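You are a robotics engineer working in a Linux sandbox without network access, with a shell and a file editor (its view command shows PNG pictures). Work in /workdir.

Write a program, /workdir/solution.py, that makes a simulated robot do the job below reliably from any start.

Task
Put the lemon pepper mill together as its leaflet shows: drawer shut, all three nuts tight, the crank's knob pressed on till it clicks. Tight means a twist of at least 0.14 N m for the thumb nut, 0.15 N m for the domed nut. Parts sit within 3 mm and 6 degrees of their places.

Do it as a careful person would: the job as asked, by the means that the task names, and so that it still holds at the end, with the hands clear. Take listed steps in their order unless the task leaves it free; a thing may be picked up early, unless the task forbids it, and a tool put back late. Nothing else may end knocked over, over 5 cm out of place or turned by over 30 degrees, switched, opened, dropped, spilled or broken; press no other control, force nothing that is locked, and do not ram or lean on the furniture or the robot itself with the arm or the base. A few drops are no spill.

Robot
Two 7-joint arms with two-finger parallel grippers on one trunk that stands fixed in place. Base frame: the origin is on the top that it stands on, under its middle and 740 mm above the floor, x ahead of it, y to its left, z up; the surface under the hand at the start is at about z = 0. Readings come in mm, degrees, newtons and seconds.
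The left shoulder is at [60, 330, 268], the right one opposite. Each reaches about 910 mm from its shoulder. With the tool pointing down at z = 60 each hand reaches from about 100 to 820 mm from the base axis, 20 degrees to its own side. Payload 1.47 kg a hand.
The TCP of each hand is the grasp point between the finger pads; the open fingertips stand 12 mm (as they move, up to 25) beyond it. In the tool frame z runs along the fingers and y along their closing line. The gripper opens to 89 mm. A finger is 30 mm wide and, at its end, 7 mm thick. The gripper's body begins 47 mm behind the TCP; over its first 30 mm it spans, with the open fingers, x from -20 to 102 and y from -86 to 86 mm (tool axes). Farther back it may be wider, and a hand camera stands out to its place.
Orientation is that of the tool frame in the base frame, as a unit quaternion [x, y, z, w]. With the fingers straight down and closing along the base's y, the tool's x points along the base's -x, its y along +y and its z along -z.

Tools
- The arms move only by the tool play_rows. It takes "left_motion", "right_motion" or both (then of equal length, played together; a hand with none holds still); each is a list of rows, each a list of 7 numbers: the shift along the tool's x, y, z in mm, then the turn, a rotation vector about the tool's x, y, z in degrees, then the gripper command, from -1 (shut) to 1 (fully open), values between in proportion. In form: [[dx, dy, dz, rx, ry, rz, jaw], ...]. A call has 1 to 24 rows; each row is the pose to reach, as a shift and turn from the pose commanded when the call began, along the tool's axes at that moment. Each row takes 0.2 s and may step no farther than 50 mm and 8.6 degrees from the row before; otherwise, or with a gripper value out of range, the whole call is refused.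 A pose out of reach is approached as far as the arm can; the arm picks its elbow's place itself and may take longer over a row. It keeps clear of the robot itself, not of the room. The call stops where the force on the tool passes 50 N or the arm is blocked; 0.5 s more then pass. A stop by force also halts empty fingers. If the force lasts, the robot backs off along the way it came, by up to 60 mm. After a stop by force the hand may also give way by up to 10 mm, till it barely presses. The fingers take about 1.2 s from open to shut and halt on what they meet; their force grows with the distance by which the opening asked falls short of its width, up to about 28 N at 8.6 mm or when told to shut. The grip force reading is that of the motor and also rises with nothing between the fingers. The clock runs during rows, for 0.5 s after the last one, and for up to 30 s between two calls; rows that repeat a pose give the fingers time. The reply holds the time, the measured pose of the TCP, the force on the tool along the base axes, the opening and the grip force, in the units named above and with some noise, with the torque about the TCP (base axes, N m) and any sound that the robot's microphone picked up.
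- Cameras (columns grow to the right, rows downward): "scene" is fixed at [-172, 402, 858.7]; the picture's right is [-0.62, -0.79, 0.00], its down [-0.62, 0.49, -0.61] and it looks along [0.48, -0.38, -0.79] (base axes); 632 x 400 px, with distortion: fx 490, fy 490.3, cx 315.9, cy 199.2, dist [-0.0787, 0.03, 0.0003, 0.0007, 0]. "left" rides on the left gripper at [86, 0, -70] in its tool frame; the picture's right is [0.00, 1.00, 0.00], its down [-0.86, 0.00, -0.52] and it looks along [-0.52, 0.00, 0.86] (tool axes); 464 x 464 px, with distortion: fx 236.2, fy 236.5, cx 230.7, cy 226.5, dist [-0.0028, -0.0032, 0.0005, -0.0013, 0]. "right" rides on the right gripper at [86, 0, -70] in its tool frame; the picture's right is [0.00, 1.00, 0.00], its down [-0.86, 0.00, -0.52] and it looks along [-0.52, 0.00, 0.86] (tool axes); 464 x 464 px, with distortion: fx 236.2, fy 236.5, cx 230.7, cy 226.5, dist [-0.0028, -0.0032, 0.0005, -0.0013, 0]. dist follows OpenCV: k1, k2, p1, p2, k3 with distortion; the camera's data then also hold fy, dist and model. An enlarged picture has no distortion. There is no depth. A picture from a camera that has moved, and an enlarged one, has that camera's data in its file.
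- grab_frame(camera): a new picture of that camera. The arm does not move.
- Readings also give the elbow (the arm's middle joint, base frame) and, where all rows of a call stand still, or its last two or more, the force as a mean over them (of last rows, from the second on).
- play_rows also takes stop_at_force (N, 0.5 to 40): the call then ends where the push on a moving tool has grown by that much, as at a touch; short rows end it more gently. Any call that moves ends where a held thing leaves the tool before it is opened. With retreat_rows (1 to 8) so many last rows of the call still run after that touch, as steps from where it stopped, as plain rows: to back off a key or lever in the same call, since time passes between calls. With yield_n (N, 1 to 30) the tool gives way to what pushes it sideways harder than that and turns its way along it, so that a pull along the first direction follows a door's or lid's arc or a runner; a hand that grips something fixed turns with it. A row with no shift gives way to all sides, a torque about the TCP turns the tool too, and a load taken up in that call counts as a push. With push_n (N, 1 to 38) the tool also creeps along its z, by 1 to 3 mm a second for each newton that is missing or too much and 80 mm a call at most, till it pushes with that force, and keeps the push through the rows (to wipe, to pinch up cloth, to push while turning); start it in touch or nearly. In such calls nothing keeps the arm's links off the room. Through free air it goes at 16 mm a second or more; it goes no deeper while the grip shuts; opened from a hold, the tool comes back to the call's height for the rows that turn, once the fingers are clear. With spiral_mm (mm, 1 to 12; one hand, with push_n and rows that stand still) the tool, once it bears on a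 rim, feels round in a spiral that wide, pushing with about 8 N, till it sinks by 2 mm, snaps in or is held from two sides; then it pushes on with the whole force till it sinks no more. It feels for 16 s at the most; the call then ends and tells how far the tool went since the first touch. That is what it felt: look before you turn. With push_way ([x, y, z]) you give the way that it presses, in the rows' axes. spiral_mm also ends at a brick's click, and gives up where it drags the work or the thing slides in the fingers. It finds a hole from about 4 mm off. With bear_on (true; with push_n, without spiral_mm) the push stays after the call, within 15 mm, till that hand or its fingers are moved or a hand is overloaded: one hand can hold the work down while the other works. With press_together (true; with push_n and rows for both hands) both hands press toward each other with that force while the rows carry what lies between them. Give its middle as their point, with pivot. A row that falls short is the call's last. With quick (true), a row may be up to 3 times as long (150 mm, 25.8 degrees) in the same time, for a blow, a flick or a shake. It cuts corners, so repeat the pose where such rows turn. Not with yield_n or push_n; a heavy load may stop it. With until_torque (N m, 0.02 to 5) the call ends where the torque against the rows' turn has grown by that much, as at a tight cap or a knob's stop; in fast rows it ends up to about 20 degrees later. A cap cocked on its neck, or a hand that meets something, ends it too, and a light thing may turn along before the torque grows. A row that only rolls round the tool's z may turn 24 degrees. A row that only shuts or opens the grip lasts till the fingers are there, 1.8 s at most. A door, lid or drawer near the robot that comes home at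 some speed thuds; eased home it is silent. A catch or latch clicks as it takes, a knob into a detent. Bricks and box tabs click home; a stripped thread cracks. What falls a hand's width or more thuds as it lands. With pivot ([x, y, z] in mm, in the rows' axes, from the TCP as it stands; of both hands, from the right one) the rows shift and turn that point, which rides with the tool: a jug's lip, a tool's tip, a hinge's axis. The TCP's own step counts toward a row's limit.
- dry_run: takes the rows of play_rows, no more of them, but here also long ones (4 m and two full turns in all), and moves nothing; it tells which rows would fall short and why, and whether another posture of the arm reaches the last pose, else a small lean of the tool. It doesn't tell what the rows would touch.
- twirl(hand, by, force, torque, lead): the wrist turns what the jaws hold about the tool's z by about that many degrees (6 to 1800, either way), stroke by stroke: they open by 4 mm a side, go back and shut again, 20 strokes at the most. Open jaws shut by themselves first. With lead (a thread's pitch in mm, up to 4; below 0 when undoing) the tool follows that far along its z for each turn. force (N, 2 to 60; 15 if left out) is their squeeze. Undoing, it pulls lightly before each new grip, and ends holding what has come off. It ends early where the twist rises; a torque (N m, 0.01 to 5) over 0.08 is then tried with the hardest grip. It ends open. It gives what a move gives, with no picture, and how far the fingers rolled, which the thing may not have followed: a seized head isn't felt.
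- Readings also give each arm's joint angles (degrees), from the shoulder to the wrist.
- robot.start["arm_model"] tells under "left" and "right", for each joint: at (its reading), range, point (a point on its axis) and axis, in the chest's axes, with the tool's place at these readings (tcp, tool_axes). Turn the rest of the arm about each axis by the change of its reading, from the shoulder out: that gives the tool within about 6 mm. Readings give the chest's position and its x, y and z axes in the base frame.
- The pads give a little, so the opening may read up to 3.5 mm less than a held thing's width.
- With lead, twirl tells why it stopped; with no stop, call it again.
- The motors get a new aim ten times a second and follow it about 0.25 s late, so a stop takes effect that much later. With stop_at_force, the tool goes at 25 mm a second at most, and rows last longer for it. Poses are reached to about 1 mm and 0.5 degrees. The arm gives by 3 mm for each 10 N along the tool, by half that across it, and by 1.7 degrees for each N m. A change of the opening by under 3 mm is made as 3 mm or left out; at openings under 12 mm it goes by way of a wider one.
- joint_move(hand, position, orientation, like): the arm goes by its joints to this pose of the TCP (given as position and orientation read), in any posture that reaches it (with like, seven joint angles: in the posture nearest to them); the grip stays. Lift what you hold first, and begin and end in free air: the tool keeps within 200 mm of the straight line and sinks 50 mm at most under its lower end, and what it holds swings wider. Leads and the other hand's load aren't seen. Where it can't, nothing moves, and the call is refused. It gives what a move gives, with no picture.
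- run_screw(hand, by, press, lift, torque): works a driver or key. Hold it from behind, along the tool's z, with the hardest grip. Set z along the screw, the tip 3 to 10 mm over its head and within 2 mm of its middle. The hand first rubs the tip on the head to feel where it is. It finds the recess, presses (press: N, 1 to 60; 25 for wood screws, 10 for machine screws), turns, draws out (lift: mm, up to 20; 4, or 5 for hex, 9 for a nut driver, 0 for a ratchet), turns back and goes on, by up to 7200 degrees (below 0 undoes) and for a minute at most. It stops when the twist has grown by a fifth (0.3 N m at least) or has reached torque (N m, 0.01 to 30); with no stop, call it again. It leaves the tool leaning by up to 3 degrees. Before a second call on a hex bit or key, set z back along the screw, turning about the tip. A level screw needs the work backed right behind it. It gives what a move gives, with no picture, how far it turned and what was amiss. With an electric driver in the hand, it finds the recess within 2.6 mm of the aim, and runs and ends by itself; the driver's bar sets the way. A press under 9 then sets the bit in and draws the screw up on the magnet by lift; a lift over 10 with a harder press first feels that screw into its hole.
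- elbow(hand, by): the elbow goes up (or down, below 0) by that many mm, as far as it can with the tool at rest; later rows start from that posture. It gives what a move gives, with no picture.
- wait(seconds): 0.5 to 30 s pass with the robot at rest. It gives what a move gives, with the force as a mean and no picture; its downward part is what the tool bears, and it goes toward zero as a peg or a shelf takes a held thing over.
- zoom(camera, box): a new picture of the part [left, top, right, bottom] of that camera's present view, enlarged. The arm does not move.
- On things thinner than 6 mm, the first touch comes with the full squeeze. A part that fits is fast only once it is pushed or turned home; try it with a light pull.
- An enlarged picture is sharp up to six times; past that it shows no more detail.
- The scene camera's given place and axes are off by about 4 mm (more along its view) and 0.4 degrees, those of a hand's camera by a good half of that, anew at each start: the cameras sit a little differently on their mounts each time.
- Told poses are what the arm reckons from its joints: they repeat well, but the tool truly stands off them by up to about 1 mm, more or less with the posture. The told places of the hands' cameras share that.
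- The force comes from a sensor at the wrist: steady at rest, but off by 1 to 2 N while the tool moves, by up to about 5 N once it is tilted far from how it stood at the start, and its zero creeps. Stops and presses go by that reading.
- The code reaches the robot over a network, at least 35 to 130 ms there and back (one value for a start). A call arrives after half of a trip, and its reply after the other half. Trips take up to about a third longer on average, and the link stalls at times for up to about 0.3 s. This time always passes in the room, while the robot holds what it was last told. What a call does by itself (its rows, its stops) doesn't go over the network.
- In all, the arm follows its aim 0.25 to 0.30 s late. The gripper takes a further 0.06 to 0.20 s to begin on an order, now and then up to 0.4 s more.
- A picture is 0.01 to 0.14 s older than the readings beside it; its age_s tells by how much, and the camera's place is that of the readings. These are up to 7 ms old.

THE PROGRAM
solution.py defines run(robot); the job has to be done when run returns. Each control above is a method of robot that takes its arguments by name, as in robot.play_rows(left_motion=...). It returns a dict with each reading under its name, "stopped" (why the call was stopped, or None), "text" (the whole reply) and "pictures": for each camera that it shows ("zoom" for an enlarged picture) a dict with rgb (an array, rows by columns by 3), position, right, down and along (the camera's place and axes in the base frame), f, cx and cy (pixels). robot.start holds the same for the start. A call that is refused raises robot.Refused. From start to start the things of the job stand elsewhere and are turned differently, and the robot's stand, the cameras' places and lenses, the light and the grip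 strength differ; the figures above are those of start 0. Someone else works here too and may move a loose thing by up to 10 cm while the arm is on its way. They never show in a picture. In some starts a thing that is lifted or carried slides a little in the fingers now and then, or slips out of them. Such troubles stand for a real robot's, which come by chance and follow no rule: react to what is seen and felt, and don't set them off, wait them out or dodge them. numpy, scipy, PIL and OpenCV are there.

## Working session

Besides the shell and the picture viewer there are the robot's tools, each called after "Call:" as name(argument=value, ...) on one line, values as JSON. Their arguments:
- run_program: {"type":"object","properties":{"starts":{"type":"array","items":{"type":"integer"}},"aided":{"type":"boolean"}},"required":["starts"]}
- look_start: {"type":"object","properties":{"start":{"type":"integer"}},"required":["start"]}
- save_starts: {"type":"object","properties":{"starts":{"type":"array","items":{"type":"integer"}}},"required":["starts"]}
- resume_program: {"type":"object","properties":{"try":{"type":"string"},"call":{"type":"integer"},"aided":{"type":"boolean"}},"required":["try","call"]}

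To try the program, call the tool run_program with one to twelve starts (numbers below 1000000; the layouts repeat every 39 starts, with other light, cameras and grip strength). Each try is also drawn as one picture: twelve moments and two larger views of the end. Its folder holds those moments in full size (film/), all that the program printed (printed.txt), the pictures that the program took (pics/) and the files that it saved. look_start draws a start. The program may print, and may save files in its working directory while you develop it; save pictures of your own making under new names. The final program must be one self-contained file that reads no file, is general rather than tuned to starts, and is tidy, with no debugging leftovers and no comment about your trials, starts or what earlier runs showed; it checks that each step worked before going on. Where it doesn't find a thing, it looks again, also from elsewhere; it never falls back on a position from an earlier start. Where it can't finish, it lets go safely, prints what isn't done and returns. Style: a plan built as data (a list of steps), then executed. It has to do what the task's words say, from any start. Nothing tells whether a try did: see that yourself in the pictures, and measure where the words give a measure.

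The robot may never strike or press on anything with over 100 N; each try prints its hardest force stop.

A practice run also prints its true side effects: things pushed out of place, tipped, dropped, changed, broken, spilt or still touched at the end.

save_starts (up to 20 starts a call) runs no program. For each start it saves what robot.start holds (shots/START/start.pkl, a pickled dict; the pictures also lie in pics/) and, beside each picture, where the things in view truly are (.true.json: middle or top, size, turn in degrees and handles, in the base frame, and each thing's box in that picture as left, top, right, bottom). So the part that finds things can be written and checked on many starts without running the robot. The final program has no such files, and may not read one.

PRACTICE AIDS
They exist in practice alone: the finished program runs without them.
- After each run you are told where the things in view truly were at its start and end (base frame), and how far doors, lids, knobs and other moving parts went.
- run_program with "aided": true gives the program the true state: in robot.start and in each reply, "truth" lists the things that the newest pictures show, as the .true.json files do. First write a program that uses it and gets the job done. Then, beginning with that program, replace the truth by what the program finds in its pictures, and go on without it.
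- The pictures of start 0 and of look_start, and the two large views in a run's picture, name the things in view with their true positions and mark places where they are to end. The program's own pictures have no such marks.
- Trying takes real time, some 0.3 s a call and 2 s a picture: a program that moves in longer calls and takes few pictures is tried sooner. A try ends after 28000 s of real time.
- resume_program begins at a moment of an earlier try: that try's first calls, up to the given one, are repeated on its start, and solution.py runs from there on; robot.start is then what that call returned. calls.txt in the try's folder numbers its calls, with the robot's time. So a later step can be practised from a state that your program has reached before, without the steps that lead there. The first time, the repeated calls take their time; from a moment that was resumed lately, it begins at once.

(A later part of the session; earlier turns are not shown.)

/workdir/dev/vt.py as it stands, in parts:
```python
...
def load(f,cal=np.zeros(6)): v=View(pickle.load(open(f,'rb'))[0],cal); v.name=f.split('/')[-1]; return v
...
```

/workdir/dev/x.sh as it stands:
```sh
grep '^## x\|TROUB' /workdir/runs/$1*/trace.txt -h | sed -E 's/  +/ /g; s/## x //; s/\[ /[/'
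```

```bash
cd /workdir; bash dev/x.sh 044_start115 | cut -c1-120; for s in 154 232; do echo; bash dev/x.sh 044_start$s | awk '{print $1,$2,$3,$9,$10,$11,$12,$13}' | tr '\n' '|' | cut -c1-2500; done
```

```text
variant 4
choices 3 [289.58 42.88 125.7 ] yaw 90.1 tilt 3.1
gripped 19.5 [2.6 -2.8 1.1] n 100 cs 0 c 88 t 0 2 3 z 0/10/20 sh 56/103/150 cr 122/136/150
level [2.2 -2.7 0. ] n 100 cs -1 c 87 t 0 2 0 z 0/10/20 sh 56/103/150 cr 126/138/150
start n 172 cs 0 c 87 t 1 1 0 z 143/153/163 sh 56/102/149 cr 126/138/149
total 2105.0
grip n 227 cs 6 c 87 t 0 0 0 z 138/148/157 sh 56/102/149 cr 126/137/149
6 0.01 0.00 24.0 [-0.6 0. -1. ] n 221 cs 6 c 87 t 0 0 0 z 138/148/157 sh 56/102/149 cr 126/137/149
12 0.01 0.01 24.0 [-0.4 -0.2 -1. ] n 215 cs 6 c 87 t 0 0 0 z 138/148/157 sh 56/102/149 cr 126/137/149
18 0.01 0.01 24.0 [-0.7 -0.7 -0.8] n 210 cs 6 c 87 t 0 0 0 z 138/147/157 sh 56/102/149 cr 126/137/149
24 0.01 0.01 24.0 [-0.7 -0.6 -0.6] n 203 cs 6 c 87 t 0 0 0 z 138/147/157 sh 56/102/149 cr 126/137/149
30 0.03 0.01 24.0 [-0.9 -0.3 -0.9] n 198 cs 6 c 87 t 0 0 0 z 138/147/157 sh 56/102/149 cr 126/137/149
36 0.02 0.02 24.0 [-0.9 -0.2 -0.7] n 192 cs 6 c 87 t 0 0 0 z 138/147/157 sh 56/102/149 cr 126/137/149
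42 0.03 0.02 24.0 [-1.1 -0.4 -0.9] n 186 cs 6 c 87 t 0 0 0 z 138/147/157 sh 56/102/149 cr 126/137/149
48 0.02 0.02 24.0 [-0.8 -0.3 -1.3] n 180 cs 6 c 87 t 0 0 0 z 138/147/157 sh 56/102/149 cr 126/137/149
54 0.04 0.02 24.0 [-1.1 -0.3 -1.1] n 174 cs 6 c 87 t 0 0 0 z 137/147/157 sh 56/102/149 cr 125/137/149
60 0.03 0.03 24.0 [-0.8 -0.3 -1.1] n 168 cs 6 c 87 t 0 0 0 z 137/147/157 sh 56/102/149 cr 125/137/149
66 0.01 0.02 24.0 [-0.6 -0.2 -1. ] n 162 cs 6 c 87 t 0 0 0 z 137/147/157 sh 56/102/149 cr 125/137/149
72 0.05 0.04 24.0 [-0.9 0.1 -0.8] n 156 cs 6 c 87 t 0 0 0 z 137/147/157 sh 56/102/149 cr 125/137/149
78 0.05 0.02 24.0 [-0.9 -0.5 -0.8] n 150 cs 6 c 87 t 0 0 0 z 137/147/157 sh 56/102/149 cr 125/137/149
84 0.03 0.03 23.7 [-2.4 1.4 -1.4] n 150 cs 7 c 87 t 0 0 0 z 137/147/157 sh 56/102/149 cr 125/137/149
90 -0.04 -0.04 22.7 [-1.4 0. -0.9] n 149 cs 6 c 87 t 0 0 0 z 137/147/157 sh 56/102/149 cr 125/137/149
96 0.08 0.03 22.4 [-0.8 -0.2 -1. ] n 147 cs 6 c 87 t 0 0 0 z 137/147/157 sh 56/102/149 cr 125/137/149
102 0.07 0.04 22.4 [-0.9 -0.3 -1. ] n 141 cs 6 c 87 t 0 0 0 z 137/147/157 sh 56/102/149 cr 125/137/149
108 0.05 0.03 22.4 [-0.8 -0.4 -0.8] n 135 cs 6 c 87 t 0 0 0 z 137/147/157 sh 56/102/149 cr 125/137/149
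114 0.04 0.03 22.4 [-0.9 -0.4 -1.1] n 129 cs 6 c 87 t 0 0 0 z 137/147/157 sh 56/102/149 cr 125/137/149
120 0.05 0.03 22.4 [-1.3 -0.5 -1. ] n 123 cs 6 c 87 t 0 0 0 z 137/147/157 sh 56/102/149 cr 125/137/149
open n 123 cs 6 c 87 t 0 0 0 z 137/147/157 sh 56/102/149 cr 125/137/149
grip n 124 cs 6 c 87 t 0 0 0 z 137/147/157 sh 56/102/149 cr 125/137/149
6 0.13 0.03 23.7 [-1. -0.3 -1. ] n 118 cs 7 c 87 t 0 0 0 z 137/147/157 sh 56/102/149 cr 125/137/149
12 0.12 0.05 23.7 [-0.9 -0.6 -1. ] n 113 cs 7 c 87 t 0 0 0 z 137/147/157 sh 56/102/149 cr 125/137/149
18 0.13 0.06 23.7 [-0.8 -0.7 -1. ] n 108 cs 8 c 87 t 0 0 0 z 137/147/157 sh 56/102/149 cr 125/137/149
24 0.07 0.03 23.7 [-1.7 0.3 -0.9] n 101 cs 7 c 87 t 0 0 0 z 137/147/157 sh 56/102/149 cr 125/137/149
30 0.06 0.03 23.7 [-0.9 -0.4 -0.9] n 95 cs 7 c 87 t 0 0 0 z 137/147/157 sh 56/102/149 cr 125/137/149
36 0.05 0.03 23.7 [-1. -0.3 -1. ] n 89 cs 7 c 87 t 0 0 0 z 137/147/157 sh 56/102/149 cr 125/137/149
42 0.05 0.03 23.7 [-0.9 -0.6 -1. ] n 83 cs 7 c 87 t 0 0 0 z 137/147/157 sh 56/102/149 cr 125/137/149
48 0.07 0.03 23.7 [-0.7 -0.6 -0.8] n 77 cs 7 c 87 t 0 0 0 z 137/147/157 sh 56/102/149 cr 125/137/149
54 0.16 0.10 23.7 [-2.5 0.8 -0.9] n 74 cs 8 c 87 t 0 0 0 z 137/147/157 sh 56/102/149 cr 125/137/149
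60 0.14 0.05 24.0 [-1.4 -0.5 -0.7] n 73 cs 8 c 87 t 0 0 0 z 137/147/157 sh 56/102/149 cr 125/137/149
66 0.12 0.06 24.0 [-1.8 -0.1 -0.9] n 73 cs 9 c 87 t 0 0 0 z 137/147/157 sh 56/102/149 cr 125/137/149
72 0.05 0.04 23.7 [-2.9 1.1 -1. ] n 73 cs 9 c 87 t 0 0 0 z 137/147/157 sh 56/102/149 cr 125/137/149
78 -0.04 -0.04 22.7 [-1.5 0.2 -0.9] n 73 cs 8 c 87 t 0 0 0 z 137/147/157 sh 56/102/149 cr 125/137/149
84 0.15 0.08 22.1 [-2. 0.5 -0.9] n 72 cs 8 c 87 t 0 0 0 z 137/147/157 sh 56/102/149 cr 125/137/149
90 0.21 0.10 22.4 [-3.2 1.4 -1.2] n 69 cs 9 c 87 t 0 0 0 z 137/147/157 sh 56/102/149 cr 125/137/149
96 0.21 0.10 22.4 [-3.1 1.1 -1. ] n 62 cs 9 c 87 t 0 0 0 z 137/147/157 sh 56/102/149 cr 125/137/149
102 0.06 0.03 22.4 [-2.2 0.5 -0.9] n 55 cs 7 c 87 t 0 0 0 z 137/147/157 sh 56/102/149 cr 125/137/149
108 0.07 0.03 22.4 [-1.9 0.3 -1. ] n 49 cs 7 c 87 t 0 0 0 z 137/147/157 sh 56/102/149 cr 125/137/149
114 0.08 0.05 22.4 [-3.1 1.3 -1.1] n 43 cs 7 c 87 t 0 0 0 z 137/147/157 sh 56/102/149 cr 125/137/149
120 0.06 0.04 22.4 [-3.1 1.4 -1. ] n 37 cs 7 c 87 t 0 0 0 z 137/147/157 sh 56/102/149 cr 125/137/149
open n 37 cs 7 c 87 t 0 0 1 z 137/147/157 sh 56/102/149 cr 125/137/149
force 2370.0 [0.09 0.13] n 322 cs 7 c 87 t 1 1 1 z 137/147/157 sh 56/102/149 cr 125/137/149
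force 2370.0 [0.41 0.12] n 322 cs 7 c 87 t 1 1 1 z 137/147/157 sh 56/102/149 cr 125/137/149
force 2370.0 [0.37 0.07] n 322 cs 7 c 87 t 1 1 1 z 137/147/157 sh 56/102/149 cr 125/137/149
force 2370.0 [0.39 0.12] n 322 cs 7 c 87 t 1 1 1 z 137/147/157 sh 56/102/149 cr 125/137/149
grip n 322 cs 7 c 87 t 1 1 1 z 137/147/157 sh 56/102/149 cr 125/137/149
6 -0.13 -0.13 24.0 [-0.7 0.1 -1.2] n 321 cs 6 c 87 t 1 1 1 z 137/147/157 sh 56/103/149 cr 125/137/149
12 -0.07 -0.06 23.7 [-0.2 2. -1.2] n 321 cs 6 c 87 t 1 1 1 z 137/147/157 sh 56/103/149 cr 125/137/149
18 0.00 0.01 23.0 [-0.7 0.1 -1. ] n 322 cs 7 c 87 t 1 1 1 z 137/147/157 sh 56/103/149 cr 125/137/149
24 0.09 0.10 22.4 [-0.7 0.7 -1.3] n 322 cs 7 c 87 t 1 1 1 z 137/147/157 sh 56/103/149 cr 125/137/149
30 -0.33 -0.33 22.4 [1.4 1.3 -1.3] n 322 cs 7 c 88 t 0 0 0 z 137/147/157 sh 56/103/149 cr 125/137/149
36 -0.32 -0.30 23.0 [0.8 -0.4 -1.1] n 322 cs 6 c 88 t 0 0 0 z 137/147/157 sh 56/103/149 cr 125/137/149
42 -0.27 -0.24 23.7 [-0.7 -0.9 -1.1] n 322 cs 6 c 88 t 0 0 0 z 137/147/157 sh 56/103/149 cr 125/137/149
48 -0.20 -0.20 24.0 [0.2 -2.3 -1.3] n 322 cs 7 c 88 t 0 0 0 z 137/147/157 sh 56/103/149 cr 125/137/149
54 -0.13 -0.12 24.0 [-0.1 -1.1 -1.1] n 322 cs 7 c 88 t 0 0 0 z 137/147/157 sh 56/103/149 cr 125/137/149
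60 -0.05 -0.05 23.7 [0.4 -2.4 -1. ] n 322 cs 7 c 88 t 0 0 1 z 137/147/157 sh 56/102/149 cr 125/137/149
66 0.03 0.03 22.7 [-0.2 -1. -1. ] n 322 cs 7 c 88 t 1 1 1 z 137/147/157 sh 56/102/149 cr 125/137/149
open n 322 cs 7 c 88 t 1 1 1 z 137/147/157 sh 56/102/149 cr 125/137/149

variant 2      |choices 3 [290.1 4.3    |gripped 20.0 [0.6 1 c 86 t 0|level [0.5 0.2 c 86 t 0 1|start n 171 0 0 1 z 143/153/163|total 2099.0      |grip n 232 0 0 1 z 138/148/157|6 0.02 0.02 226 cs 6 c 85|12 0.02 0.02 220 cs 6 c 85|18 0.03 0.03 214 cs 6 c 85|24 0.03 0.03 209 cs 6 c 85|30 0.03 0.02 203 cs 6 c 85|36 0.05 0.03 197 cs 6 c 85|42 0.03 0.02 191 cs 6 c 85|48 0.05 0.04 185 cs 6 c 85|54 0.05 0.04 179 cs 6 c 85|60 0.05 0.04 173 cs 6 c 85|66 0.06 0.04 167 cs 6 c 85|72 0.02 0.03 163 cs 6 c 85|78 -0.01 0.00 167 cs 6 c 85|84 0.06 0.04 161 cs 6 c 85|90 0.06 0.04 155 cs 6 c 85|96 0.06 0.04 150 cs 7 c 85|102 0.04 0.04 143 cs 6 c 85|108 0.06 0.04 137 cs 6 c 85|114 0.05 0.04 131 cs 6 c 85|120 0.05 0.04 125 cs 6 c 85|open n 125 1 1 1 z 137/147/157|grip n 125 1 1 1 z 137/147/157|6 0.12 0.04 121 cs 7 c 85|12 0.11 0.05 114 cs 7 c 85|18 0.14 0.06 109 cs 8 c 85|24 0.17 0.08 104 cs 8 c 85|30 0.03 0.04 97 cs 7 c 85|36 0.06 0.04 91 cs 7 c 85|42 0.07 0.04 85 cs 7 c 85|48 0.06 0.04 79 cs 7 c 85|54 0.16 0.05 74 cs 8 c 85|60 0.17 0.08 74 cs 8 c 84|66 0.13 0.08 73 cs 8 c 84|72 0.08 0.06 73 cs 8 c 84|78 0.00 0.01 73 cs 8 c 84|84 0.01 0.03 73 cs 9 c 85|90 0.23 0.10 70 cs 8 c 84|96 0.23 0.10 65 cs 9 c 84|102 0.08 0.04 n 57 cs 7 c|108 0.09 0.05 51 cs 7 c 84|114 0.08 0.05 45 cs 7 c 84|120 0.08 0.05 39 cs 7 c 84|open n 38 1 1 1 z 137/147/157|force 2370.0 [0.09 c 84 t 1 1|force 2370.0 [0.36 c 83 t 1 1|force 2370.0 [0.42 c 83 t 1 1|force 2370.0 [0.46 c 83 t 1 1|grip n 321 1 1 1 z 137/147/157|6 -0.15 -0.14 322 cs 7 c 84|12 -0.06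 -0.06 322 cs 7 c 84|18 0.01 0.01 321 cs 7 c 84|24 -0.19 -0.19 321 cs 6 c 84|30 -0.42 -0.42 321 cs 6 c 87|36 -0.26 -0.27 321 cs 6 c 87|42 -0.26 -0.25 321 cs 6 c 87|48 -0.21 -0.20 321 cs 6 c 87|54 -0.14 -0.14 322 cs 7 c 87|60 -0.07 -0.07 322 cs 7 c 87|66 0.00 0.01 322 cs 7 c 87|open n 322 1 1 1 z 137/147/157|

variant 1      |choices 3 [289.66 5.6    |gripped 19.5 [3. -1 c 88 t 0|level [2.3 -0.3 c 88 t 0 2|start n 154 0 0 1 z 143/153/163|total 2105.0      |grip n 209 0 0 1 z 138/147/157|6 0.01 0.00 204 cs 6 c 88|12 0.02 0.00 198 cs 6 c 88|18 0.02 0.00 192 cs 6 c 88|24 0.01 0.00 186 cs 6 c 88|30 0.03 0.01 n 180 cs 6 c|36 0.03 0.01 174 cs 6 c 88|42 0.00 0.00 168 cs 6 c 88|48 0.02 0.00 162 cs 6 c 88|54 0.03 0.01 156 cs 6 c 88|60 0.02 0.01 150 cs 6 c 88|66 0.03 0.01 145 cs 7 c 88|72 0.04 0.02 139 cs 7 c 88|78 0.03 0.02 133 cs 7 c 88|84 0.01 0.01 127 cs 7 c 88|90 0.05 0.02 121 cs 7 c 88|96 0.07 0.03 n 115 cs 7 c|102 0.10 0.05 109 cs 7 c 88|108 0.10 0.05 103 cs 7 c 88|114 0.05 0.03 n 97 cs 7 c|120 0.04 0.03 91 cs 7 c 88|open n 91 0 0 0 z 137/147/157|grip n 91 0 0 0 z 137/147/157|6 0.04 0.02 86 cs 7 c 88|12 0.05 0.03 80 cs 7 c 88|18 0.07 0.01 76 cs 7 c 88|24 0.01 0.00 76 cs 7 c 88|30 -0.09 -0.09 76 cs 7 c 88|36 0.21 0.09 75 cs 8 c 88|42 0.27 0.09 69 cs 8 c 88|48 0.17 0.09 64 cs 9 c 88|54 0.08 0.05 n 56 cs 7 c|60 0.07 0.05 50 cs 7 c 88|66 0.09 0.06 44 cs 7 c 88|72 0.08 0.05 38 cs 7 c 88|78 0.09 0.05 32 cs 7 c 88|84 0.08 0.06 26 cs 7 c 88|90 0.08 0.05 20 cs 7 c 88|96 0.09 0.06 14 cs 7 c 88|102 0.08 0.06 8 cs 7 c 88|108 0.10 0.06 2 cs 7 c 88|114 0.10 0.06 356 cs 7 c 88|120 0.10 0.06 350 cs 7 c 88|open n 350 0 0 0 z 137/147/157|force 2353.0 [0.36 6 c 87 t 0|force 2353.0 [0.35 6 c 87 t 0|force 2353.0 [0.36 c 87 t 0 0|force 2353.0 [0.34 c 87 t 0 0|grip n 321 0 0 0 z 137/147/157|6 -0.14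 -0.16 322 cs 7 c 88|12 -0.09 -0.09 322 cs 7 c 88|18 -0.01 -0.02 322 cs 7 c 88|24 0.11 0.11 321 cs 6 c 87|30 -0.28 -0.28 322 cs 6 c 88|36 -0.33 -0.30 322 cs 7 c 89|42 -0.28 -0.27 322 cs 7 c 89|48 -0.21 -0.18 322 cs 7 c 89|54 -0.14 -0.13 322 cs 7 c 89|60 -0.04 -0.04 322 cs 7 c 89|66 0.01 0.02 322 cs 7 c 88|open n 322 0 0 0 z 137/147/157|
```

```bash
cd /workdir; for d in runs/03[3-9]* runs/04[0-4]*; do r=$(basename $d); n=$(grep -c '^## x' $d/trace.txt); [ $n -gt 5 ] || continue; echo "== $r"; bash dev/x.sh $r | grep -E '^(variant|start|total|force|open)' | sed -E 's/\[[^]]*\]//' | cut -c1-110 | awk 'NR<=4{print} {l[NR]=$0} END{if(NR>5)print l[NR-1]; if(NR>4)print l[NR]}'; done
```

```text
== 033_start37
== 034_start37
== 035_start37
== 036_start37
force 8  nut-shaft 270 crank-shaft 11 crank 73 tilts 0 0 z [137.0, 157.0]
force 8  nut-shaft 235 crank-shaft 10 crank 73 tilts 0 0 z [137.0, 157.0]
force 8  nut-shaft 237 crank-shaft 12 crank 72 tilts 0 0 z [137.0, 157.0]
force 13  nut-shaft 237 crank-shaft 12 crank 72 tilts 0 0 z [137.0, 157.0]
force 23  nut-shaft 209 crank-shaft 12 crank 75 tilts 0 0 z [137.0, 157.0]
force 23  nut-shaft 208 crank-shaft 13 crank 71 tilts 0 0 z [137.0, 157.0]
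== 037_start37
== 038_start37
== 039_start115
variant 2
open n 74 cs 30 c -15 t 0 0 0 z 138/147/157 sh 56/102/149 cr 0/12/23
open n 71 cs -5 c -15 t 0 0 0 z 138/147/157 sh 56/102/149 cr 0/12/23
open n 71 cs -10 c -15 t 0 0 0 z 138/147/157 sh 56/102/149 cr 0/12/23
== 039_start37
variant 1
open yaw 160 z 78/86/94 t 0
open yaw 139 z 78/86/94 t 0
open yaw -144 z 78/86/94 t 0
== 040_start115
variant 2
open n 347 cs 0 c -85 t 0 0 2 z 138/148/158 sh 56/102/149 cr 123/136/149
open n 242 cs -1 c -86 t 0 0 2 z 138/148/158 sh 56/102/149 cr 123/136/149
open n 134 cs -7 c -94 t 1 1 1 z 137/147/158 sh 56/103/149 cr 124/136/149
open n 232 cs -5 c -92 t 1 1 1 z 138/148/158 sh 56/103/149 cr 124/137/149
== 040_start37
variant 3
open n 174 cs -5 c -97 t 1 1 1 z 138/147/157 sh 56/102/149 cr 124/137/149
open n 164 cs -5 c -176 t 1 1 1 z 137/148/158 sh 56/103/149 cr 125/137/149
open n 164 cs 9 c 139 t 3 3 3 z 137/148/159 sh 56/103/150 cr 125/139/152
open n 248 cs 6 c 139 t 2 2 2 z 138/148/158 sh 56/103/150 cr 125/139/152
== 041_start115
variant 2
== 041_start154
variant 3
== 041_start37
variant 4
== 042_start115
variant 4
start n 51 cs -15 c -15 t 0 0 0 z 143/153/163 sh 56/102/149 cr 0/12/23
total 2106.0
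open n 56 cs -30 c -15 t 0 0 0 z 138/147/157 sh 56/102/149 cr 0/12/23
force 2160.0  n 51 cs -35 c -15 t 0 0 0 z 137/147/157 sh 56/102/149 cr 0/12/23
open n 51 cs 1 c -15 t 0 0 0 z 137/147/157 sh 56/102/149 cr 0/12/23
== 042_start154
variant 1
start n 199 cs -10 c -15 t 0 0 0 z 143/153/163 sh 56/102/149 cr 0/12/23
total 2106.0
open n 205 cs -28 c -15 t 0 0 0 z 138/147/157 sh 56/102/149 cr 0/12/23
force 2160.0  n 199 cs 33 c -15 t 1 1 0 z 137/147/158 sh 56/103/149 cr 0/12/23
open n 261 cs 30 c -15 t 1 1 0 z 138/148/158 sh 56/103/149 cr 0/12/23
== 042_start232
variant 2
start n 75 cs -16 c -15 t 0 0 0 z 143/153/163 sh 56/102/149 cr 0/12/23
total 2105.0
open n 82 cs 41 c -15 t 0 0 0 z 138/147/157 sh 56/102/149 cr 0/12/23
force 2160.0  n 75 cs 33 c -15 t 0 0 0 z 137/147/157 sh 56/102/149 cr 0/12/23
open n 75 cs -21 c -15 t 0 0 0 z 138/147/157 sh 56/102/149 cr 0/12/23
== 042_start37
variant 3
start n 86 cs -13 c -15 t 0 0 0 z 143/153/163 sh 56/102/149 cr 0/12/23
total 2105.0
open n 87 cs -44 c -15 t 0 0 0 z 137/147/157 sh 56/102/149 cr 0/12/23
force 2160.0  n 86 cs 44 c -15 t 0 0 0 z 137/147/157 sh 56/102/149 cr 0/12/23
open n 130 cs 33 c -15 t 0 0 0 z 138/147/157 sh 56/102/149 cr 0/12/23
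== 043_start115
variant 2
== 043_start37
variant 3
start n 214 cs 0 c 82 t 5 5 18 z 143/154/165 sh 56/103/151 cr 104/130/156
total 1743.0
open n 168 cs 1 c 81 t 4 4 9 z 138/149/160 sh 56/103/151 cr 114/133/151
force 2058.0  n 316 cs 0 c 79 t 4 4 7 z 137/148/159 sh 56/103/151 cr 116/133/151
open n 19 cs 0 c 80 t 4 4 8 z 138/148/159 sh 56/103/150 cr 116/133/151
== 044_start115
variant 4
start n 172 cs 0 c 87 t 1 1 0 z 143/153/163 sh 56/102/149 cr 126/138/149
total 2105.0
open n 123 cs 6 c 87 t 0 0 0 z 137/147/157 sh 56/102/149 cr 125/137/149
force 2370.0  n 322 cs 7 c 87 t 1 1 1 z 137/147/157 sh 56/102/149 cr 125/137/149
open n 322 cs 7 c 88 t 1 1 1 z 137/147/157 sh 56/102/149 cr 125/137/149
== 044_start154
variant 2
start n 171 cs 0 c 86 t 0 0 1 z 143/153/163 sh 56/102/149 cr 126/138/150
total 2099.0
open n 125 cs 6 c 85 t 1 1 1 z 137/147/157 sh 56/102/149 cr 125/137/149
force 2370.0  n 321 cs 6 c 83 t 1 1 1 z 137/147/157 sh 56/103/149 cr 125/137/149
open n 322 cs 7 c 87 t 1 1 1 z 137/147/157 sh 56/102/149 cr 125/137/149
== 044_start232
variant 1
start n 154 cs 0 c 88 t 0 0 1 z 143/153/163 sh 56/102/149 cr 125/137/149
total 2105.0
open n 91 cs 7 c 88 t 0 0 0 z 137/147/157 sh 56/102/149 cr 125/137/148
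force 2353.0  n 321 cs 6 c 87 t 0 0 0 z 137/147/157 sh 56/102/149 cr 125/137/148
open n 322 cs 7 c 88 t 0 0 0 z 137/147/157 sh 56/102/149 cr 125/137/148
```

```bash
cd /workdir; bash dev/x.sh 039_start37 | cut -c1-90 | awk '{printf "%s | ", $0} NR%2==0{print ""}' | head -50; echo; bash dev/x.sh 042_start154 | cut -c1-62 | head -40 | awk '{printf "%s | ", $0} NR%3==0{print ""}'
```

```text
variant 1 | ## TROUBLE set the first thumb nut on the first thumb nut is not where it was | 
stroke yaw 43 z 84/92/100 t 0 | stroke yaw -87 z 83/91/99 t 0 | 
stroke yaw 143 z 83/91/99 t 0 | stroke yaw 13 z 83/91/99 t 0 | 
stroke yaw -117 z 82/90/98 t 0 | stroke yaw 119 z 82/90/98 t 0 | 
stroke yaw -15 z 81/89/97 t 0 | stroke yaw -151 z 81/89/97 t 0 | 
stroke yaw 75 z 81/89/97 t 0 | stroke yaw -60 z 80/88/96 t 0 | 
stroke yaw 165 z 80/88/96 t 0 | stroke yaw 30 z 80/88/96 t 0 | 
stroke yaw -103 z 79/87/95 t 0 | stroke yaw 126 z 79/87/95 t 0 | 
stroke yaw -4 z 79/87/95 t 0 | stroke yaw -134 z 78/86/94 t 0 | 
stroke yaw 179 z 78/86/94 t 0 | grip yaw 179 z 78/86/94 t 0 | 
6 0.20 0.12 22.1 [-0.4 -0.3 -0.3] yaw 173 z 78/86/94 t 0 | 12 0.13 0.11 22.1 [-0.3 -0.1 -0.3] yaw 172 z 78/86/94 t 0 | 
18 0.07 0.04 21.6 [0. -0.4 -0.7] yaw 172 z 78/86/94 t 0 | 24 0.01 -0.01 21.2 [-0.2 -0.3 -0.2] yaw 172 z 78/86/94 t 0 | 
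30 -0.03 -0.05 20.7 [-0.1 0. -0.1] yaw 172 z 78/86/94 t 0 | 36 0.31 0.20 20.5 [-2.3 0.4 -0.2] yaw 172 z 78/86/94 t 0 | 
42 0.29 0.24 20.7 [-2.1 2.2 0. ] yaw 167 z 78/86/94 t 0 | 48 0.25 0.22 21.2 [-1.5 -0.3 -0.6] yaw 163 z 78/86/94 t 0 | 
54 0.27 0.23 21.2 [-2.1 2.8 -0.2] yaw 160 z 78/86/94 t 0 | 60 0.21 0.16 21.6 [-0.8 -0.2 -0.5] yaw 160 z 78/86/94 t 0 | 
66 0.18 0.14 22.1 [-1.2 -0.8 -0.3] yaw 160 z 78/86/94 t 0 | 72 0.11 0.09 22.1 [-1.3 -0.4 -0.1] yaw 160 z 78/86/94 t 0 | 
78 0.06 0.05 21.6 [-3.2 -0.2 -0.2] yaw 160 z 78/86/94 t 0 | 84 0.00 -0.04 20.7 [-1.6 -2. -0.2] yaw 160 z 78/86/94 t 0 | 
open yaw 160 z 78/86/94 t 0 | grip yaw 161 z 78/86/94 t 0 | 
6 0.28 0.24 20.7 [-1.7 2.7 -0.3] yaw 158 z 78/86/94 t 0 | 12 0.28 0.25 21.2 [-1.7 2.6 0. ] yaw 155 z 78/86/94 t 0 | 
18 0.29 0.23 21.6 [-1.1 2.5 0. ] yaw 154 z 78/86/94 t 0 | 24 0.10 0.14 22.1 [-0.7 1.2 -2.2] yaw 154 z 78/86/94 t 0 | 
30 0.15 0.13 22.1 [-0.7 1.3 -1.7] yaw 153 z 78/86/94 t 0 | 36 0.10 0.07 21.6 [-0.5 -0.7 -0.3] yaw 153 z 78/86/94 t 0 | 
42 0.03 0.02 21.6 [-0.7 -1.2 -0.1] yaw 153 z 78/86/94 t 0 | 48 -0.05 -0.05 20.7 [-1. -2.2 0. ] yaw 153 z 78/86/94 t 0 | 
54 0.23 0.19 20.5 [-2.7 -0.9 -0.1] yaw 152 z 78/86/94 t 0 | 60 0.19 0.17 20.7 [-0.3 3.4 0.1] yaw 149 z 78/86/94 t 0 | 
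66 0.30 0.24 20.7 [-1.1 2.9 0. ] yaw 144 z 78/86/94 t 0 | 72 0.29 0.28 21.2 [-1.8 2.5 -0.3] yaw 141 z 78/86/94 t 0 | 
78 0.24 0.20 21.6 [-2.8 0.1 -0.1] yaw 140 z 78/86/94 t 0 | 84 0.25 0.23 22.1 [-3.2 -0.2 0. ] yaw 139 z 78/86/94 t 0 | 
open yaw 139 z 78/86/94 t 0 | grip yaw 141 z 78/86/94 t 0 | 
6 -0.08 -0.08 21.6 [1.3 0.6 -0.3] yaw 141 z 78/86/94 t 0 | 12 -0.05 -0.04 21.2 [-0.3 -1.1 -0.4] yaw 141 z 78/86/94 t 0 | 
18 0.05 0.01 20.7 [0.3 0.1 -0.2] yaw 141 z 78/86/94 t 0 | 24 -0.23 -0.15 20.5 [0.7 0.1 -0.4] yaw 144 z 78/86/94 t 0 | 
30 -0.22 -0.20 20.5 [2.2 0.8 -0.5] yaw 149 z 78/86/94 t 0 | 36 -0.17 -0.16 20.5 [2.6 1.1 -0.1] yaw 155 z 78/86/94 t 0 | 
42 -0.10 -0.12 20.5 [2.5 0.9 0. ] yaw 161 z 78/86/94 t 0 | 48 -0.07 -0.02 20.5 [0.2 0.3 -0.1] yaw 168 z 78/86/94 t 0 | 
54 -0.04 -0.01 20.5 [0.8 0.5 -0.5] yaw 174 z 78/86/94 t 0 | 60 -0.03 -0.02 20.5 [1.2 0.3 -0.3] yaw 179 z 78/86/94 t 0 | 
66 -0.04 -0.04 20.5 [0.4 0.5 -0.1] yaw -175 z 78/86/94 t 0 | 72 -0.03 -0.04 20.5 [2.1 1.5 -0.4] yaw -168 z 78/86/94 t 0 | 
78 -0.05 -0.05 20.5 [1.7 3.2 -0.3] yaw -162 z 78/86/94 t 0 | 84 -0.02 -0.04 20.5 [2. 1.3 -0.3] yaw -157 z 78/86/94 t 0 | 
90 -0.04 -0.03 20.5 [0.1 3.2 -0.2] yaw -151 z 78/86/94 t 0 | 96 -0.04 -0.04 20.5 [2. 1.9 -0.5] yaw -144 z 78/86/94 t 0 | 
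open yaw -144 z 78/86/94 t 0 | 
variant 1 | ## TROUBLE set the domed nut on the domed nut is not where it  | choices 14 | 
start n 199 cs -10 c -15 t 0 0 0 z 143/153/163 sh 56/102/149 c | total 2106.0 | grip n 253 cs -10 c -15 t 0 0 0 z 138/147/157 sh 56/102/149 cr | 
6 0.02 0.01 23.6 [-0.9 -0.4 0.3] n 247 cs -10 c -15 t 0 0 0 z  | 12 0.02 0.02 23.6 [-0.6 -0.6 0.4] n 241 cs -10 c -15 t 0 0 0 z | 18 0.02 0.01 23.6 [-0.4 -0.8 0.3] n 235 cs -10 c -15 t 0 0 0 z | 
24 0.01 0.01 23.6 [-0.3 -0.3 0. ] n 229 cs -10 c -15 t 0 0 0 z | 30 0.05 0.05 23.6 [-0.4 -0.2 -0.6] n 223 cs -10 c -15 t 0 0 0  | 36 0.09 0.09 23.6 [-0.2 -0.3 -0.5] n 217 cs -10 c -15 t 0 0 0  | 
42 0.13 0.13 23.6 [-0.3 -0.6 -0.5] n 211 cs -10 c -15 t 0 0 0  | 48 0.12 0.09 23.6 [-0.1 0.1 -0.6] n 210 cs -5 c -15 t 0 0 0 z  | 54 0.08 0.07 23.6 [0.4 0.6 -0.7] n 211 cs 2 c -15 t 0 0 0 z 13 | 
60 0.14 0.14 23.6 [0.3 -0.6 -0.4] n 210 cs 7 c -15 t 0 0 0 z 1 | 66 0.16 0.15 23.6 [-0.4 -0.7 0. ] n 207 cs 10 c -15 t 0 0 0 z  | 72 0.18 0.16 23.6 [-0.5 -0.1 -0.7] n 204 cs 13 c -15 t 0 0 0 z | 
78 0.12 0.12 23.6 [-0.5 2. -1.1] n 204 cs 19 c -15 t 1 1 0 z 1 | 84 0.11 0.11 23.6 [-2.3 1. -0.1] n 205 cs 26 c -15 t 0 0 0 z 1 | 90 0.07 0.07 23.6 [-0.4 1. -1.1] n 205 cs 32 c -15 t 1 1 0 z 1 | 
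96 0.14 0.13 23.6 [-2.3 0.2 0.2] n 205 cs 38 c -15 t 1 1 0 z 1 | 102 0.16 0.12 23.6 [-1. 1. -0.9] n 205 cs 43 c -15 t 0 0 0 z 1 | 108 0.15 0.15 23.6 [0.2 1.4 -0.7] n 204 cs -41 c -15 t 1 1 0 z | 
114 0.10 0.08 23.6 [-0.9 0.3 -0.3] n 204 cs -35 c -15 t 1 1 0  | 120 0.03 0.04 23.6 [-1.5 1.9 -0.9] n 205 cs -28 c -15 t 0 0 0  | open n 205 cs -28 c -15 t 0 0 0 z 138/147/157 sh 56/102/149 cr | 
force 2161.0 [0.18 0.17] n 198 cs -12 c -15 t 1 1 0 z 137/147/ | force 2160.0 [0.15 0.13] n 199 cs 29 c -15 t 0 0 0 z 137/147/1 | force 2160.0 [0.11 0.18] n 199 cs -21 c -15 t 0 0 0 z 137/147/ | 
force 2160.0 [0.2 0.18] n 199 cs 18 c -15 t 0 0 0 z 137/147/15 | force 2160.0 [0.1 0.09] n 199 cs 33 c -15 t 0 0 0 z 137/147/15 | force 2160.0 [0.17 0.17] n 199 cs -17 c -15 t 1 1 0 z 137/147/ | 
force 2160.0 [0.18 0.14] n 199 cs 23 c -15 t 1 1 0 z 137/147/1 | force 2160.0 [0.05 0.1 ] n 199 cs 33 c -15 t 1 1 0 z 137/147/1 | grip n 198 cs 33 c -15 t 1 1 0 z 137/148/158 sh 56/103/149 cr  | 
6 -0.19 -0.18 22.0 [-0.8 1.9 2.7] n 203 cs 32 c -15 t 1 1 0 z  | 12 -0.19 -0.17 22.0 [-0.5 2.5 2.2] n 206 cs 29 c -15 t 1 1 0 z | 18 -0.15 -0.14 22.0 [-1. 1.5 3.2] n 211 cs 29 c -15 t 1 1 0 z  | 
24 -0.10 -0.09 22.0 [-0.6 2.1 2.5] n 218 cs 29 c -15 t 1 1 0 z | 
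```

```bash
cd /workdir; python3 - <<'E'
import pickle,glob
for r in ['032_start37','032_start45','032_start47','039_start37']:
    last=None
    print(r)
    for f in sorted(glob.glob('runs/%s/v*.pkl'%r)):
        d=pickle.load(open(f,'rb'))
        T=[(t['name'][:5],round(t['centre'][0]),round(t['centre'][1]),t['foot_top_z'][0],t['yaw']) for t in (d['truth'] or []) if ('nut' in t['name'] and t['centre'][2]>70) or t['name']=='mill box']
        if len(T)>1 and T!=last: print(f[-22:],T); last=T
E
```

```text
032_start37
start37/v053_sight.pkl [('mill ', 289, 43, 0.0, -92.0), ('thumb', 292, 63, 183.0, 31.0)]
start37/v054_sight.pkl [('mill ', 289, 43, 0.0, -92.0), ('thumb', 287, -21, 133.0, 31.0)]
start37/v055_sight.pkl [('mill ', 289, 42, 0.0, -92.0), ('thumb', 287, -20, 84.0, 31.0)]
start37/v057_sight.pkl [('mill ', 289, 42, 0.0, -93.0), ('thumb', 286, -19, 78.0, 3.0)]
start37/v060_sight.pkl [('mill ', 289, 42, 0.0, -93.0), ('thumb', 286, -19, 78.0, 3.0), ('thumb', 286, 62, 184.0, 158.0)]
start37/v061_sight.pkl [('mill ', 289, 42, 0.0, -93.0), ('thumb', 286, -19, 78.0, 3.0), ('thumb', 292, 104, 133.0, 158.0)]
start37/v062_sight.pkl [('mill ', 289, 43, 0.0, -92.0), ('thumb', 286, -19, 78.0, 3.0), ('thumb', 291, 105, 84.0, 160.0)]
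start37/v064_sight.pkl [('mill ', 289, 43, 0.0, -92.0), ('thumb', 286, -19, 78.0, 3.0), ('thumb', 291, 105, 78.0, 131.0)]
start37/v078_sight.pkl [('mill ', 289, 43, 0.0, -92.0), ('thumb', 286, -19, 78.0, 3.0), ('thumb', 291, 105, 78.0, 131.0), ('domed', 270, 66, 164.0, 63.0)]
start37/v079_sight.pkl [('mill ', 289, 43, 0.0, -92.0), ('thumb', 286, -19, 78.0, 3.0), ('thumb', 291, 105, 78.0, 131.0), ('domed', 289, 43, 193.0, 63.0)]
start37/v080_sight.pkl [('mill ', 289, 43, 0.0, -92.0), ('thumb', 286, -19, 78.0, 3.0), ('thumb', 291, 105, 78.0, 131.0), ('domed', 288, 42, 143.0, 59.0)]
start37/v082_sight.pkl [('mill ', 288, 43, 0.0, -92.0), ('thumb', 286, -19, 78.0, 3.0), ('thumb', 291, 104, 78.0, 131.0), ('domed', 289, 44, 137.0, -129.0)]
start37/v083_sight.pkl [('mill ', 288, 42, 0.0, -92.0), ('thumb', 286, -19, 78.0, 3.0), ('thumb', 291, 104, 78.0, 131.0), ('domed', 289, 44, 137.0, -129.0)]
start37/v084_sight.pkl [('mill ', 287, 43, 0.0, -92.0), ('thumb', 285, -19, 78.0, 3.0), ('thumb', 290, 105, 78.0, 131.0), ('domed', 288, 43, 137.0, 112.0)]
start37/v086_sight.pkl [('mill ', 287, 43, 0.0, -92.0), ('thumb', 285, -19, 78.0, 3.0), ('thumb', 290, 105, 78.0, 131.0), ('domed', 287, 43, 137.0, 110.0)]
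v087_measure_crank.pkl [('mill ', 287, 43, 0.0, -92.0), ('thumb', 285, -19, 78.0, 3.0), ('thumb', 290, 105, 78.0, 131.0), ('domed', 288, 43, 137.0, 110.0)]
v091_measure_crank.pkl [('mill ', 287, 43, 0.0, -92.0), ('thumb', 285, -19, 78.0, 3.0), ('thumb', 290, 105, 78.0, 131.0), ('domed', 288, 42, 137.0, -74.0)]
v103_measure_crank.pkl [('mill ', 287, 43, 0.0, -92.0), ('thumb', 285, -19, 78.0, 3.0), ('thumb', 290, 105, 78.0, 131.0), ('domed', 288, 43, 137.0, -74.0)]
v107_measure_crank.pkl [('mill ', 287, 43, 0.0, -92.0), ('thumb', 285, -19, 78.0, 3.0), ('thumb', 290, 105, 78.0, 131.0), ('domed', 287, 43, 137.0, -74.0)]
v119_measure_crank.pkl [('mill ', 287, 43, 0.0, -92.0), ('thumb', 285, -19, 78.0, 3.0), ('thumb', 290, 105, 78.0, 131.0), ('domed', 287, 42, 137.0, -74.0)]
v123_measure_crank.pkl [('mill ', 287, 43, 0.0, -92.0), ('thumb', 285, -19, 78.0, 3.0), ('thumb', 290, 105, 78.0, 131.0), ('domed', 287, 42, 137.0, -79.0)]
v127_measure_crank.pkl [('mill ', 287, 43, 0.0, -92.0), ('thumb', 285, -19, 78.0, 3.0), ('thumb', 290, 105, 78.0, 131.0), ('domed', 288, 42, 137.0, -82.0)]
start37/v134_sight.pkl [('mill ', 287, 43, 0.0, -92.0), ('thumb', 285, -19, 78.0, 3.0), ('thumb', 290, 105, 78.0, 131.0), ('domed', 288, 41, 137.0, -82.0)]
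v135_measure_crank.pkl [('mill ', 287, 43, 0.0, -92.0), ('thumb', 285, -19, 78.0, 3.0), ('thumb', 290, 105, 78.0, 131.0), ('domed', 288, 40, 137.0, -82.0)]
v137_measure_crank.pkl [('mill ', 287, 43, 0.0, -92.0), ('thumb', 285, -19, 78.0, 3.0), ('thumb', 290, 105, 78.0, 131.0), ('domed', 288, 42, 137.0, -81.0)]
032_start45
032_start47
start47/v051_sight.pkl [('mill ', 351, 57, 0.0, 152.0), ('thumb', 329, 59, 182.0, -104.0)]
start47/v052_sight.pkl [('mill ', 351, 57, 0.0, 152.0), ('thumb', 295, 85, 133.0, -104.0)]
start47/v053_sight.pkl [('mill ', 351, 57, 0.0, 152.0), ('thumb', 296, 85, 84.0, -104.0)]
start47/v055_sight.pkl [('mill ', 351, 56, 0.0, 152.0), ('thumb', 296, 85, 78.0, -131.0)]
start47/v058_sight.pkl [('mill ', 351, 56, 0.0, 152.0), ('thumb', 296, 85, 78.0, -131.0), ('thumb', 329, 59, 183.0, -161.0)]
start47/v059_sight.pkl [('mill ', 351, 56, 0.0, 152.0), ('thumb', 296, 85, 78.0, -131.0), ('thumb', 406, 28, 133.0, -161.0)]
start47/v060_sight.pkl [('mill ', 351, 56, 0.0, 152.0), ('thumb', 296, 85, 78.0, -131.0), ('thumb', 406, 28, 84.0, -165.0)]
start47/v062_sight.pkl [('mill ', 351, 56, 0.0, 152.0), ('thumb', 296, 86, 78.0, -131.0), ('thumb', 405, 27, 78.0, 165.0)]
039_start37
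art37/v041_measure.pkl [('mill ', 289, 43, 0.0, -92.0), ('thumb', 280, 61, 183.0, 173.0)]
/v042_measure_load.pkl [('mill ', 289, 43, 0.0, -92.0), ('thumb', 287, -19, 133.0, 173.0)]
art37/v043_measure.pkl [('mill ', 289, 42, 0.0, -92.0), ('thumb', 286, -19, 84.0, 173.0)]
```

```bash
cd /workdir; for r in 036 037 038; do echo == $r; bash dev/x.sh ${r}_start37 | sed -E 's/nut-shaft/n/; s/crank-shaft/cs/; s/ z \[.*//; s/crank/c/; s/tilts/t/' | cut -c1-70 | tail -n 42 | awk '{printf "%s | ", $0} NR%3==0{print ""}'; done; sed -n '/^def xtighten/,/^_run/p;' dev/x_dome5.py | head -30
```

```text
== 036
stroke n 56 cs 0 c 72 t 0 6 | stroke n 286 cs 0 c 72 t 0 6 | stroke n 158 cs 0 c 72 t 0 6 | 
stroke n 31 cs 0 c 72 t 0 6 | stroke n 258 cs 0 c 72 t 0 6 | stroke n 124 cs 0 c 72 t 0 6 | 
stroke n 353 cs 0 c 72 t 0 5 | stroke n 224 cs 1 c 72 t 0 4 | stroke n 96 cs 4 c 73 t 0 3 | 
stroke n 326 cs 4 c 73 t 0 2 | stroke n 198 cs 6 c 73 t 0 1 | stroke n 70 cs 6 c 74 t 0 0 | 
stroke n 30 cs 6 c 76 t 0 0 | force 8 [0.24 0.09] n 270 cs 11 c 73 t 0 0 | force 8 [0.01 0.35] n 235 cs 10 c 73 t 0 0 | 
force 8 [0. 0.35] n 237 cs 12 c 72 t 0 0 | force 13 [0.01 0.35] n 237 cs 12 c 72 t 0 0 | force 13 [0.02 0.35] n 236 cs 11 c 72 t 0 0 | 
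force 13 [0.02 0.34] n 236 cs 11 c 73 t 0 0 | force 23 [0.03 0.34] n 238 cs 13 c 72 t 0 0 | force 23 [0.02 0.35] n 238 cs 12 c 73 t 1 1 | 
force 23 [0.03 0.15] n 209 cs 12 c 75 t 0 0 | force 23 [0.37 0.19] n 208 cs 13 c 71 t 0 0 | grip n 208 cs 13 c 72 t 1 1 | 
4 -0.00 -0.00 23.2 [-1.4 2.4 0.5] n 209 cs 13 c 72 t 1 1 | 8 -0.00 0.01 22.3 [-2.5 1.3 0.4] n 210 cs 13 c 74 t 1 1 | 12 0.16 0.17 22.3 [-3.1 1.5 0.3] n 205 cs 9 c 71 t 1 1 | 
16 0.33 0.29 22.3 [-3.6 2. 0.5] n 205 cs 10 c 70 t 1 1 | 20 0.43 0.38 22.3 [-4. 2.6 0.4] n 205 cs 11 c 69 t 0 0 | 24 0.36 0.36 22.8 [-2.1 3.2 0.5] n 205 cs 11 c 69 t 0 0 | 
28 0.33 0.33 23.7 [-1.7 3.3 0.5] n 205 cs 11 c 69 t 0 0 | 32 0.28 0.28 23.7 [-1.6 3.5 0.3] n 205 cs 10 c 69 t 0 0 | 36 0.22 0.22 23.9 [-1.1 2.4 0.4] n 205 cs 10 c 70 t 0 0 | 
40 0.15 0.15 23.9 [-0.2 2.9 0.4] n 205 cs 9 c 70 t 0 0 | 44 0.10 0.09 23.7 [-0.5 2.5 0.4] n 205 cs 8 c 70 t 0 0 | 48 0.02 0.01 22.1 [1.6 1.7 0.5] n 210 cs 12 c 79 t 0 0 | 
52 0.01 0.01 22.1 [2.2 2.1 0.5] n 211 cs 13 c 75 t 0 0 | 56 0.01 0.01 22.1 [0.5 -0.3 0.8] n 211 cs 14 c 72 t 0 0 | 60 0.18 0.19 22.1 [-0.9 2.2 0.4] n 205 cs 9 c 69 t 0 0 | 
64 0.39 0.34 22.3 [-1.1 2.7 0.4] n 205 cs 10 c 68 t 1 1 | 68 0.37 0.35 22.8 [-0.7 0.7 0.7] n 205 cs 11 c 68 t 1 1 | twirl n 207 cs 14 c 71 t 0 0 | 
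== 037
stroke 63.0 n 0 cs 0 c -165 t 0 0 6 z 143/153/163 sh 56/102/149 cr 118 | stroke 171.0 n 252 cs -1 c 168 t 0 0 6 z 143/153/163 sh 56/102/149 cr  | stroke 214.0 n 209 cs -1 c 76 t 0 0 6 z 143/153/163 sh 56/102/149 cr 1 | 
stroke 344.0 n 79 cs 0 c 72 t 0 0 6 z 143/152/162 sh 56/102/149 cr 118 | stroke 479.0 n 304 cs 0 c 72 t 0 0 6 z 142/152/162 sh 56/102/149 cr 11 | stroke 608.0 n 175 cs 0 c 72 t 0 0 6 z 142/152/161 sh 56/102/149 cr 11 | 
stroke 660.0 n 123 cs 0 c 72 t 0 0 6 z 142/151/161 sh 56/102/149 cr 11 | ## TROUBLE tighten the domed nut row 1 steps farther than a row can; n | == 038
stroke 51.0 n 12 cs 0 c -177 t 0 0 6 z 143/153/163 sh 56/102/149 cr 11 | stroke 107.0 n 316 cs 0 c 104 t 0 0 6 z 143/153/163 sh 56/102/149 cr 1 | stroke 208.0 n 215 cs 0 c 71 t 0 0 6 z 143/153/163 sh 56/102/149 cr 11 | 
stroke 338.0 n 85 cs 0 c 71 t 0 0 6 z 143/152/162 sh 56/102/149 cr 118 | stroke 468.0 n 315 cs -1 c 71 t 0 0 6 z 142/152/162 sh 56/102/149 cr 1 | stroke 598.0 n 185 cs 0 c 72 t 0 0 6 z 142/152/161 sh 56/102/149 cr 11 | 
stroke 660.0 n 123 cs 0 c 72 t 0 0 6 z 142/151/161 sh 56/102/149 cr 11 | touch 185.8 [-0.1 -0.1 1. ] n 124 cs 0 c 72 t 0 0 7 z 142/151/161 sh 5 | push 3 185.8 [-0.2 -0.3 3.2] n 124 cs 0 c 72 t 0 0 7 z 142/151/161 sh  | 
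push 6 185.8 [-0.1 -1.1 6.4] n 124 cs 0 c 72 t 0 0 7 z 142/151/161 sh  | push 10 185.8 [-1.3 -1.1 9.8] n 124 cs 0 c 72 t 1 1 7 z 142/152/162 sh | push 15 185.8 [-1.3 -2. 14.8] n 124 cs 0 c 72 t 1 1 7 z 141/152/162 sh | 
push 20 185.7 [-2.8 -4.7 20.7] n 124 cs 0 c 72 t 1 1 7 z 141/152/162 s | push 28 185.6 [-5. -8.5 28.8] n 124 cs 0 c 72 t 1 1 7 z 141/151/162 sh | push 35 185.6 [-7.9 -10.1 36.3] n 124 cs 0 c 72 t 1 1 7 z 141/151/162  | 
## TROUBLE tighten the domed nut the right arm fell short of its pose | def xtighten(bench,step):
    nut, seat = bench.part(step.part), bench.part(step.base).pose @ step.seat
    middle = reach_round(bench, nut, [hand for hand in bench.hands if hand is not bench.helper])
    hand = bench.hand
    S=dict(total=0,last=nn())
    def total():
        S['total']+=wrap(S['last']-nn()); S['last']=nn(); return S['total']
    def mid(): return middle.raised(-min(5.8,total()/360))
    def go(to):
        while total()<to-8:
            by=min(130,to-total()); m=mid()
            stroke(hand,nut,m@flat(yaw=-65),m@flat(0,0,by/360,by-65)); log('x stroke',total(),tr())
    go(720-60)
    # axial stiffness, with shut fingers on the top
    m=mid(); hand.move(m,turn=23); hand.move(m.raised(30),stride=10); hand.open_to(0); hand.feel(m,3,1); log('x touch',hand.pose.at[2],hand.force,tr())
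    for f in (3,6,10,15,20,28,35):
        hand.play([hand.aim]*8,push_n=f); log('x push',f,hand.pose.at[2],hand.force,tr())
    hand.move(m.raised(40)); hand.rest(); hand.aim=hand.pose; log('x off',tr()); hand.open_to(32); hand.move(m.raised(20)); hand.settle(m)
    xwrench(hand,nut,mid()@flat(yaw=-65),1,1,50,None,8)
    xwrench(hand,nut,mid()@flat(yaw=-65),1,1,50,15,8)
    go(2160-130)
    xwrench(hand,nut,mid()@flat(yaw=-65),.3,1,125,None,6)
    xwrench(hand,nut,mid()@flat(yaw=-65),.3,1,60,None,6)
    xwrench(hand,nut,mid()@flat(yaw=-65),.35,1,60,18,6)
    xwrench(hand,nut,mid()@flat(yaw=-65),.3,1,40,None,6)
    xwrench(hand,nut,mid()@flat(yaw=65),1,-1,125,None,6)
_run=run
```

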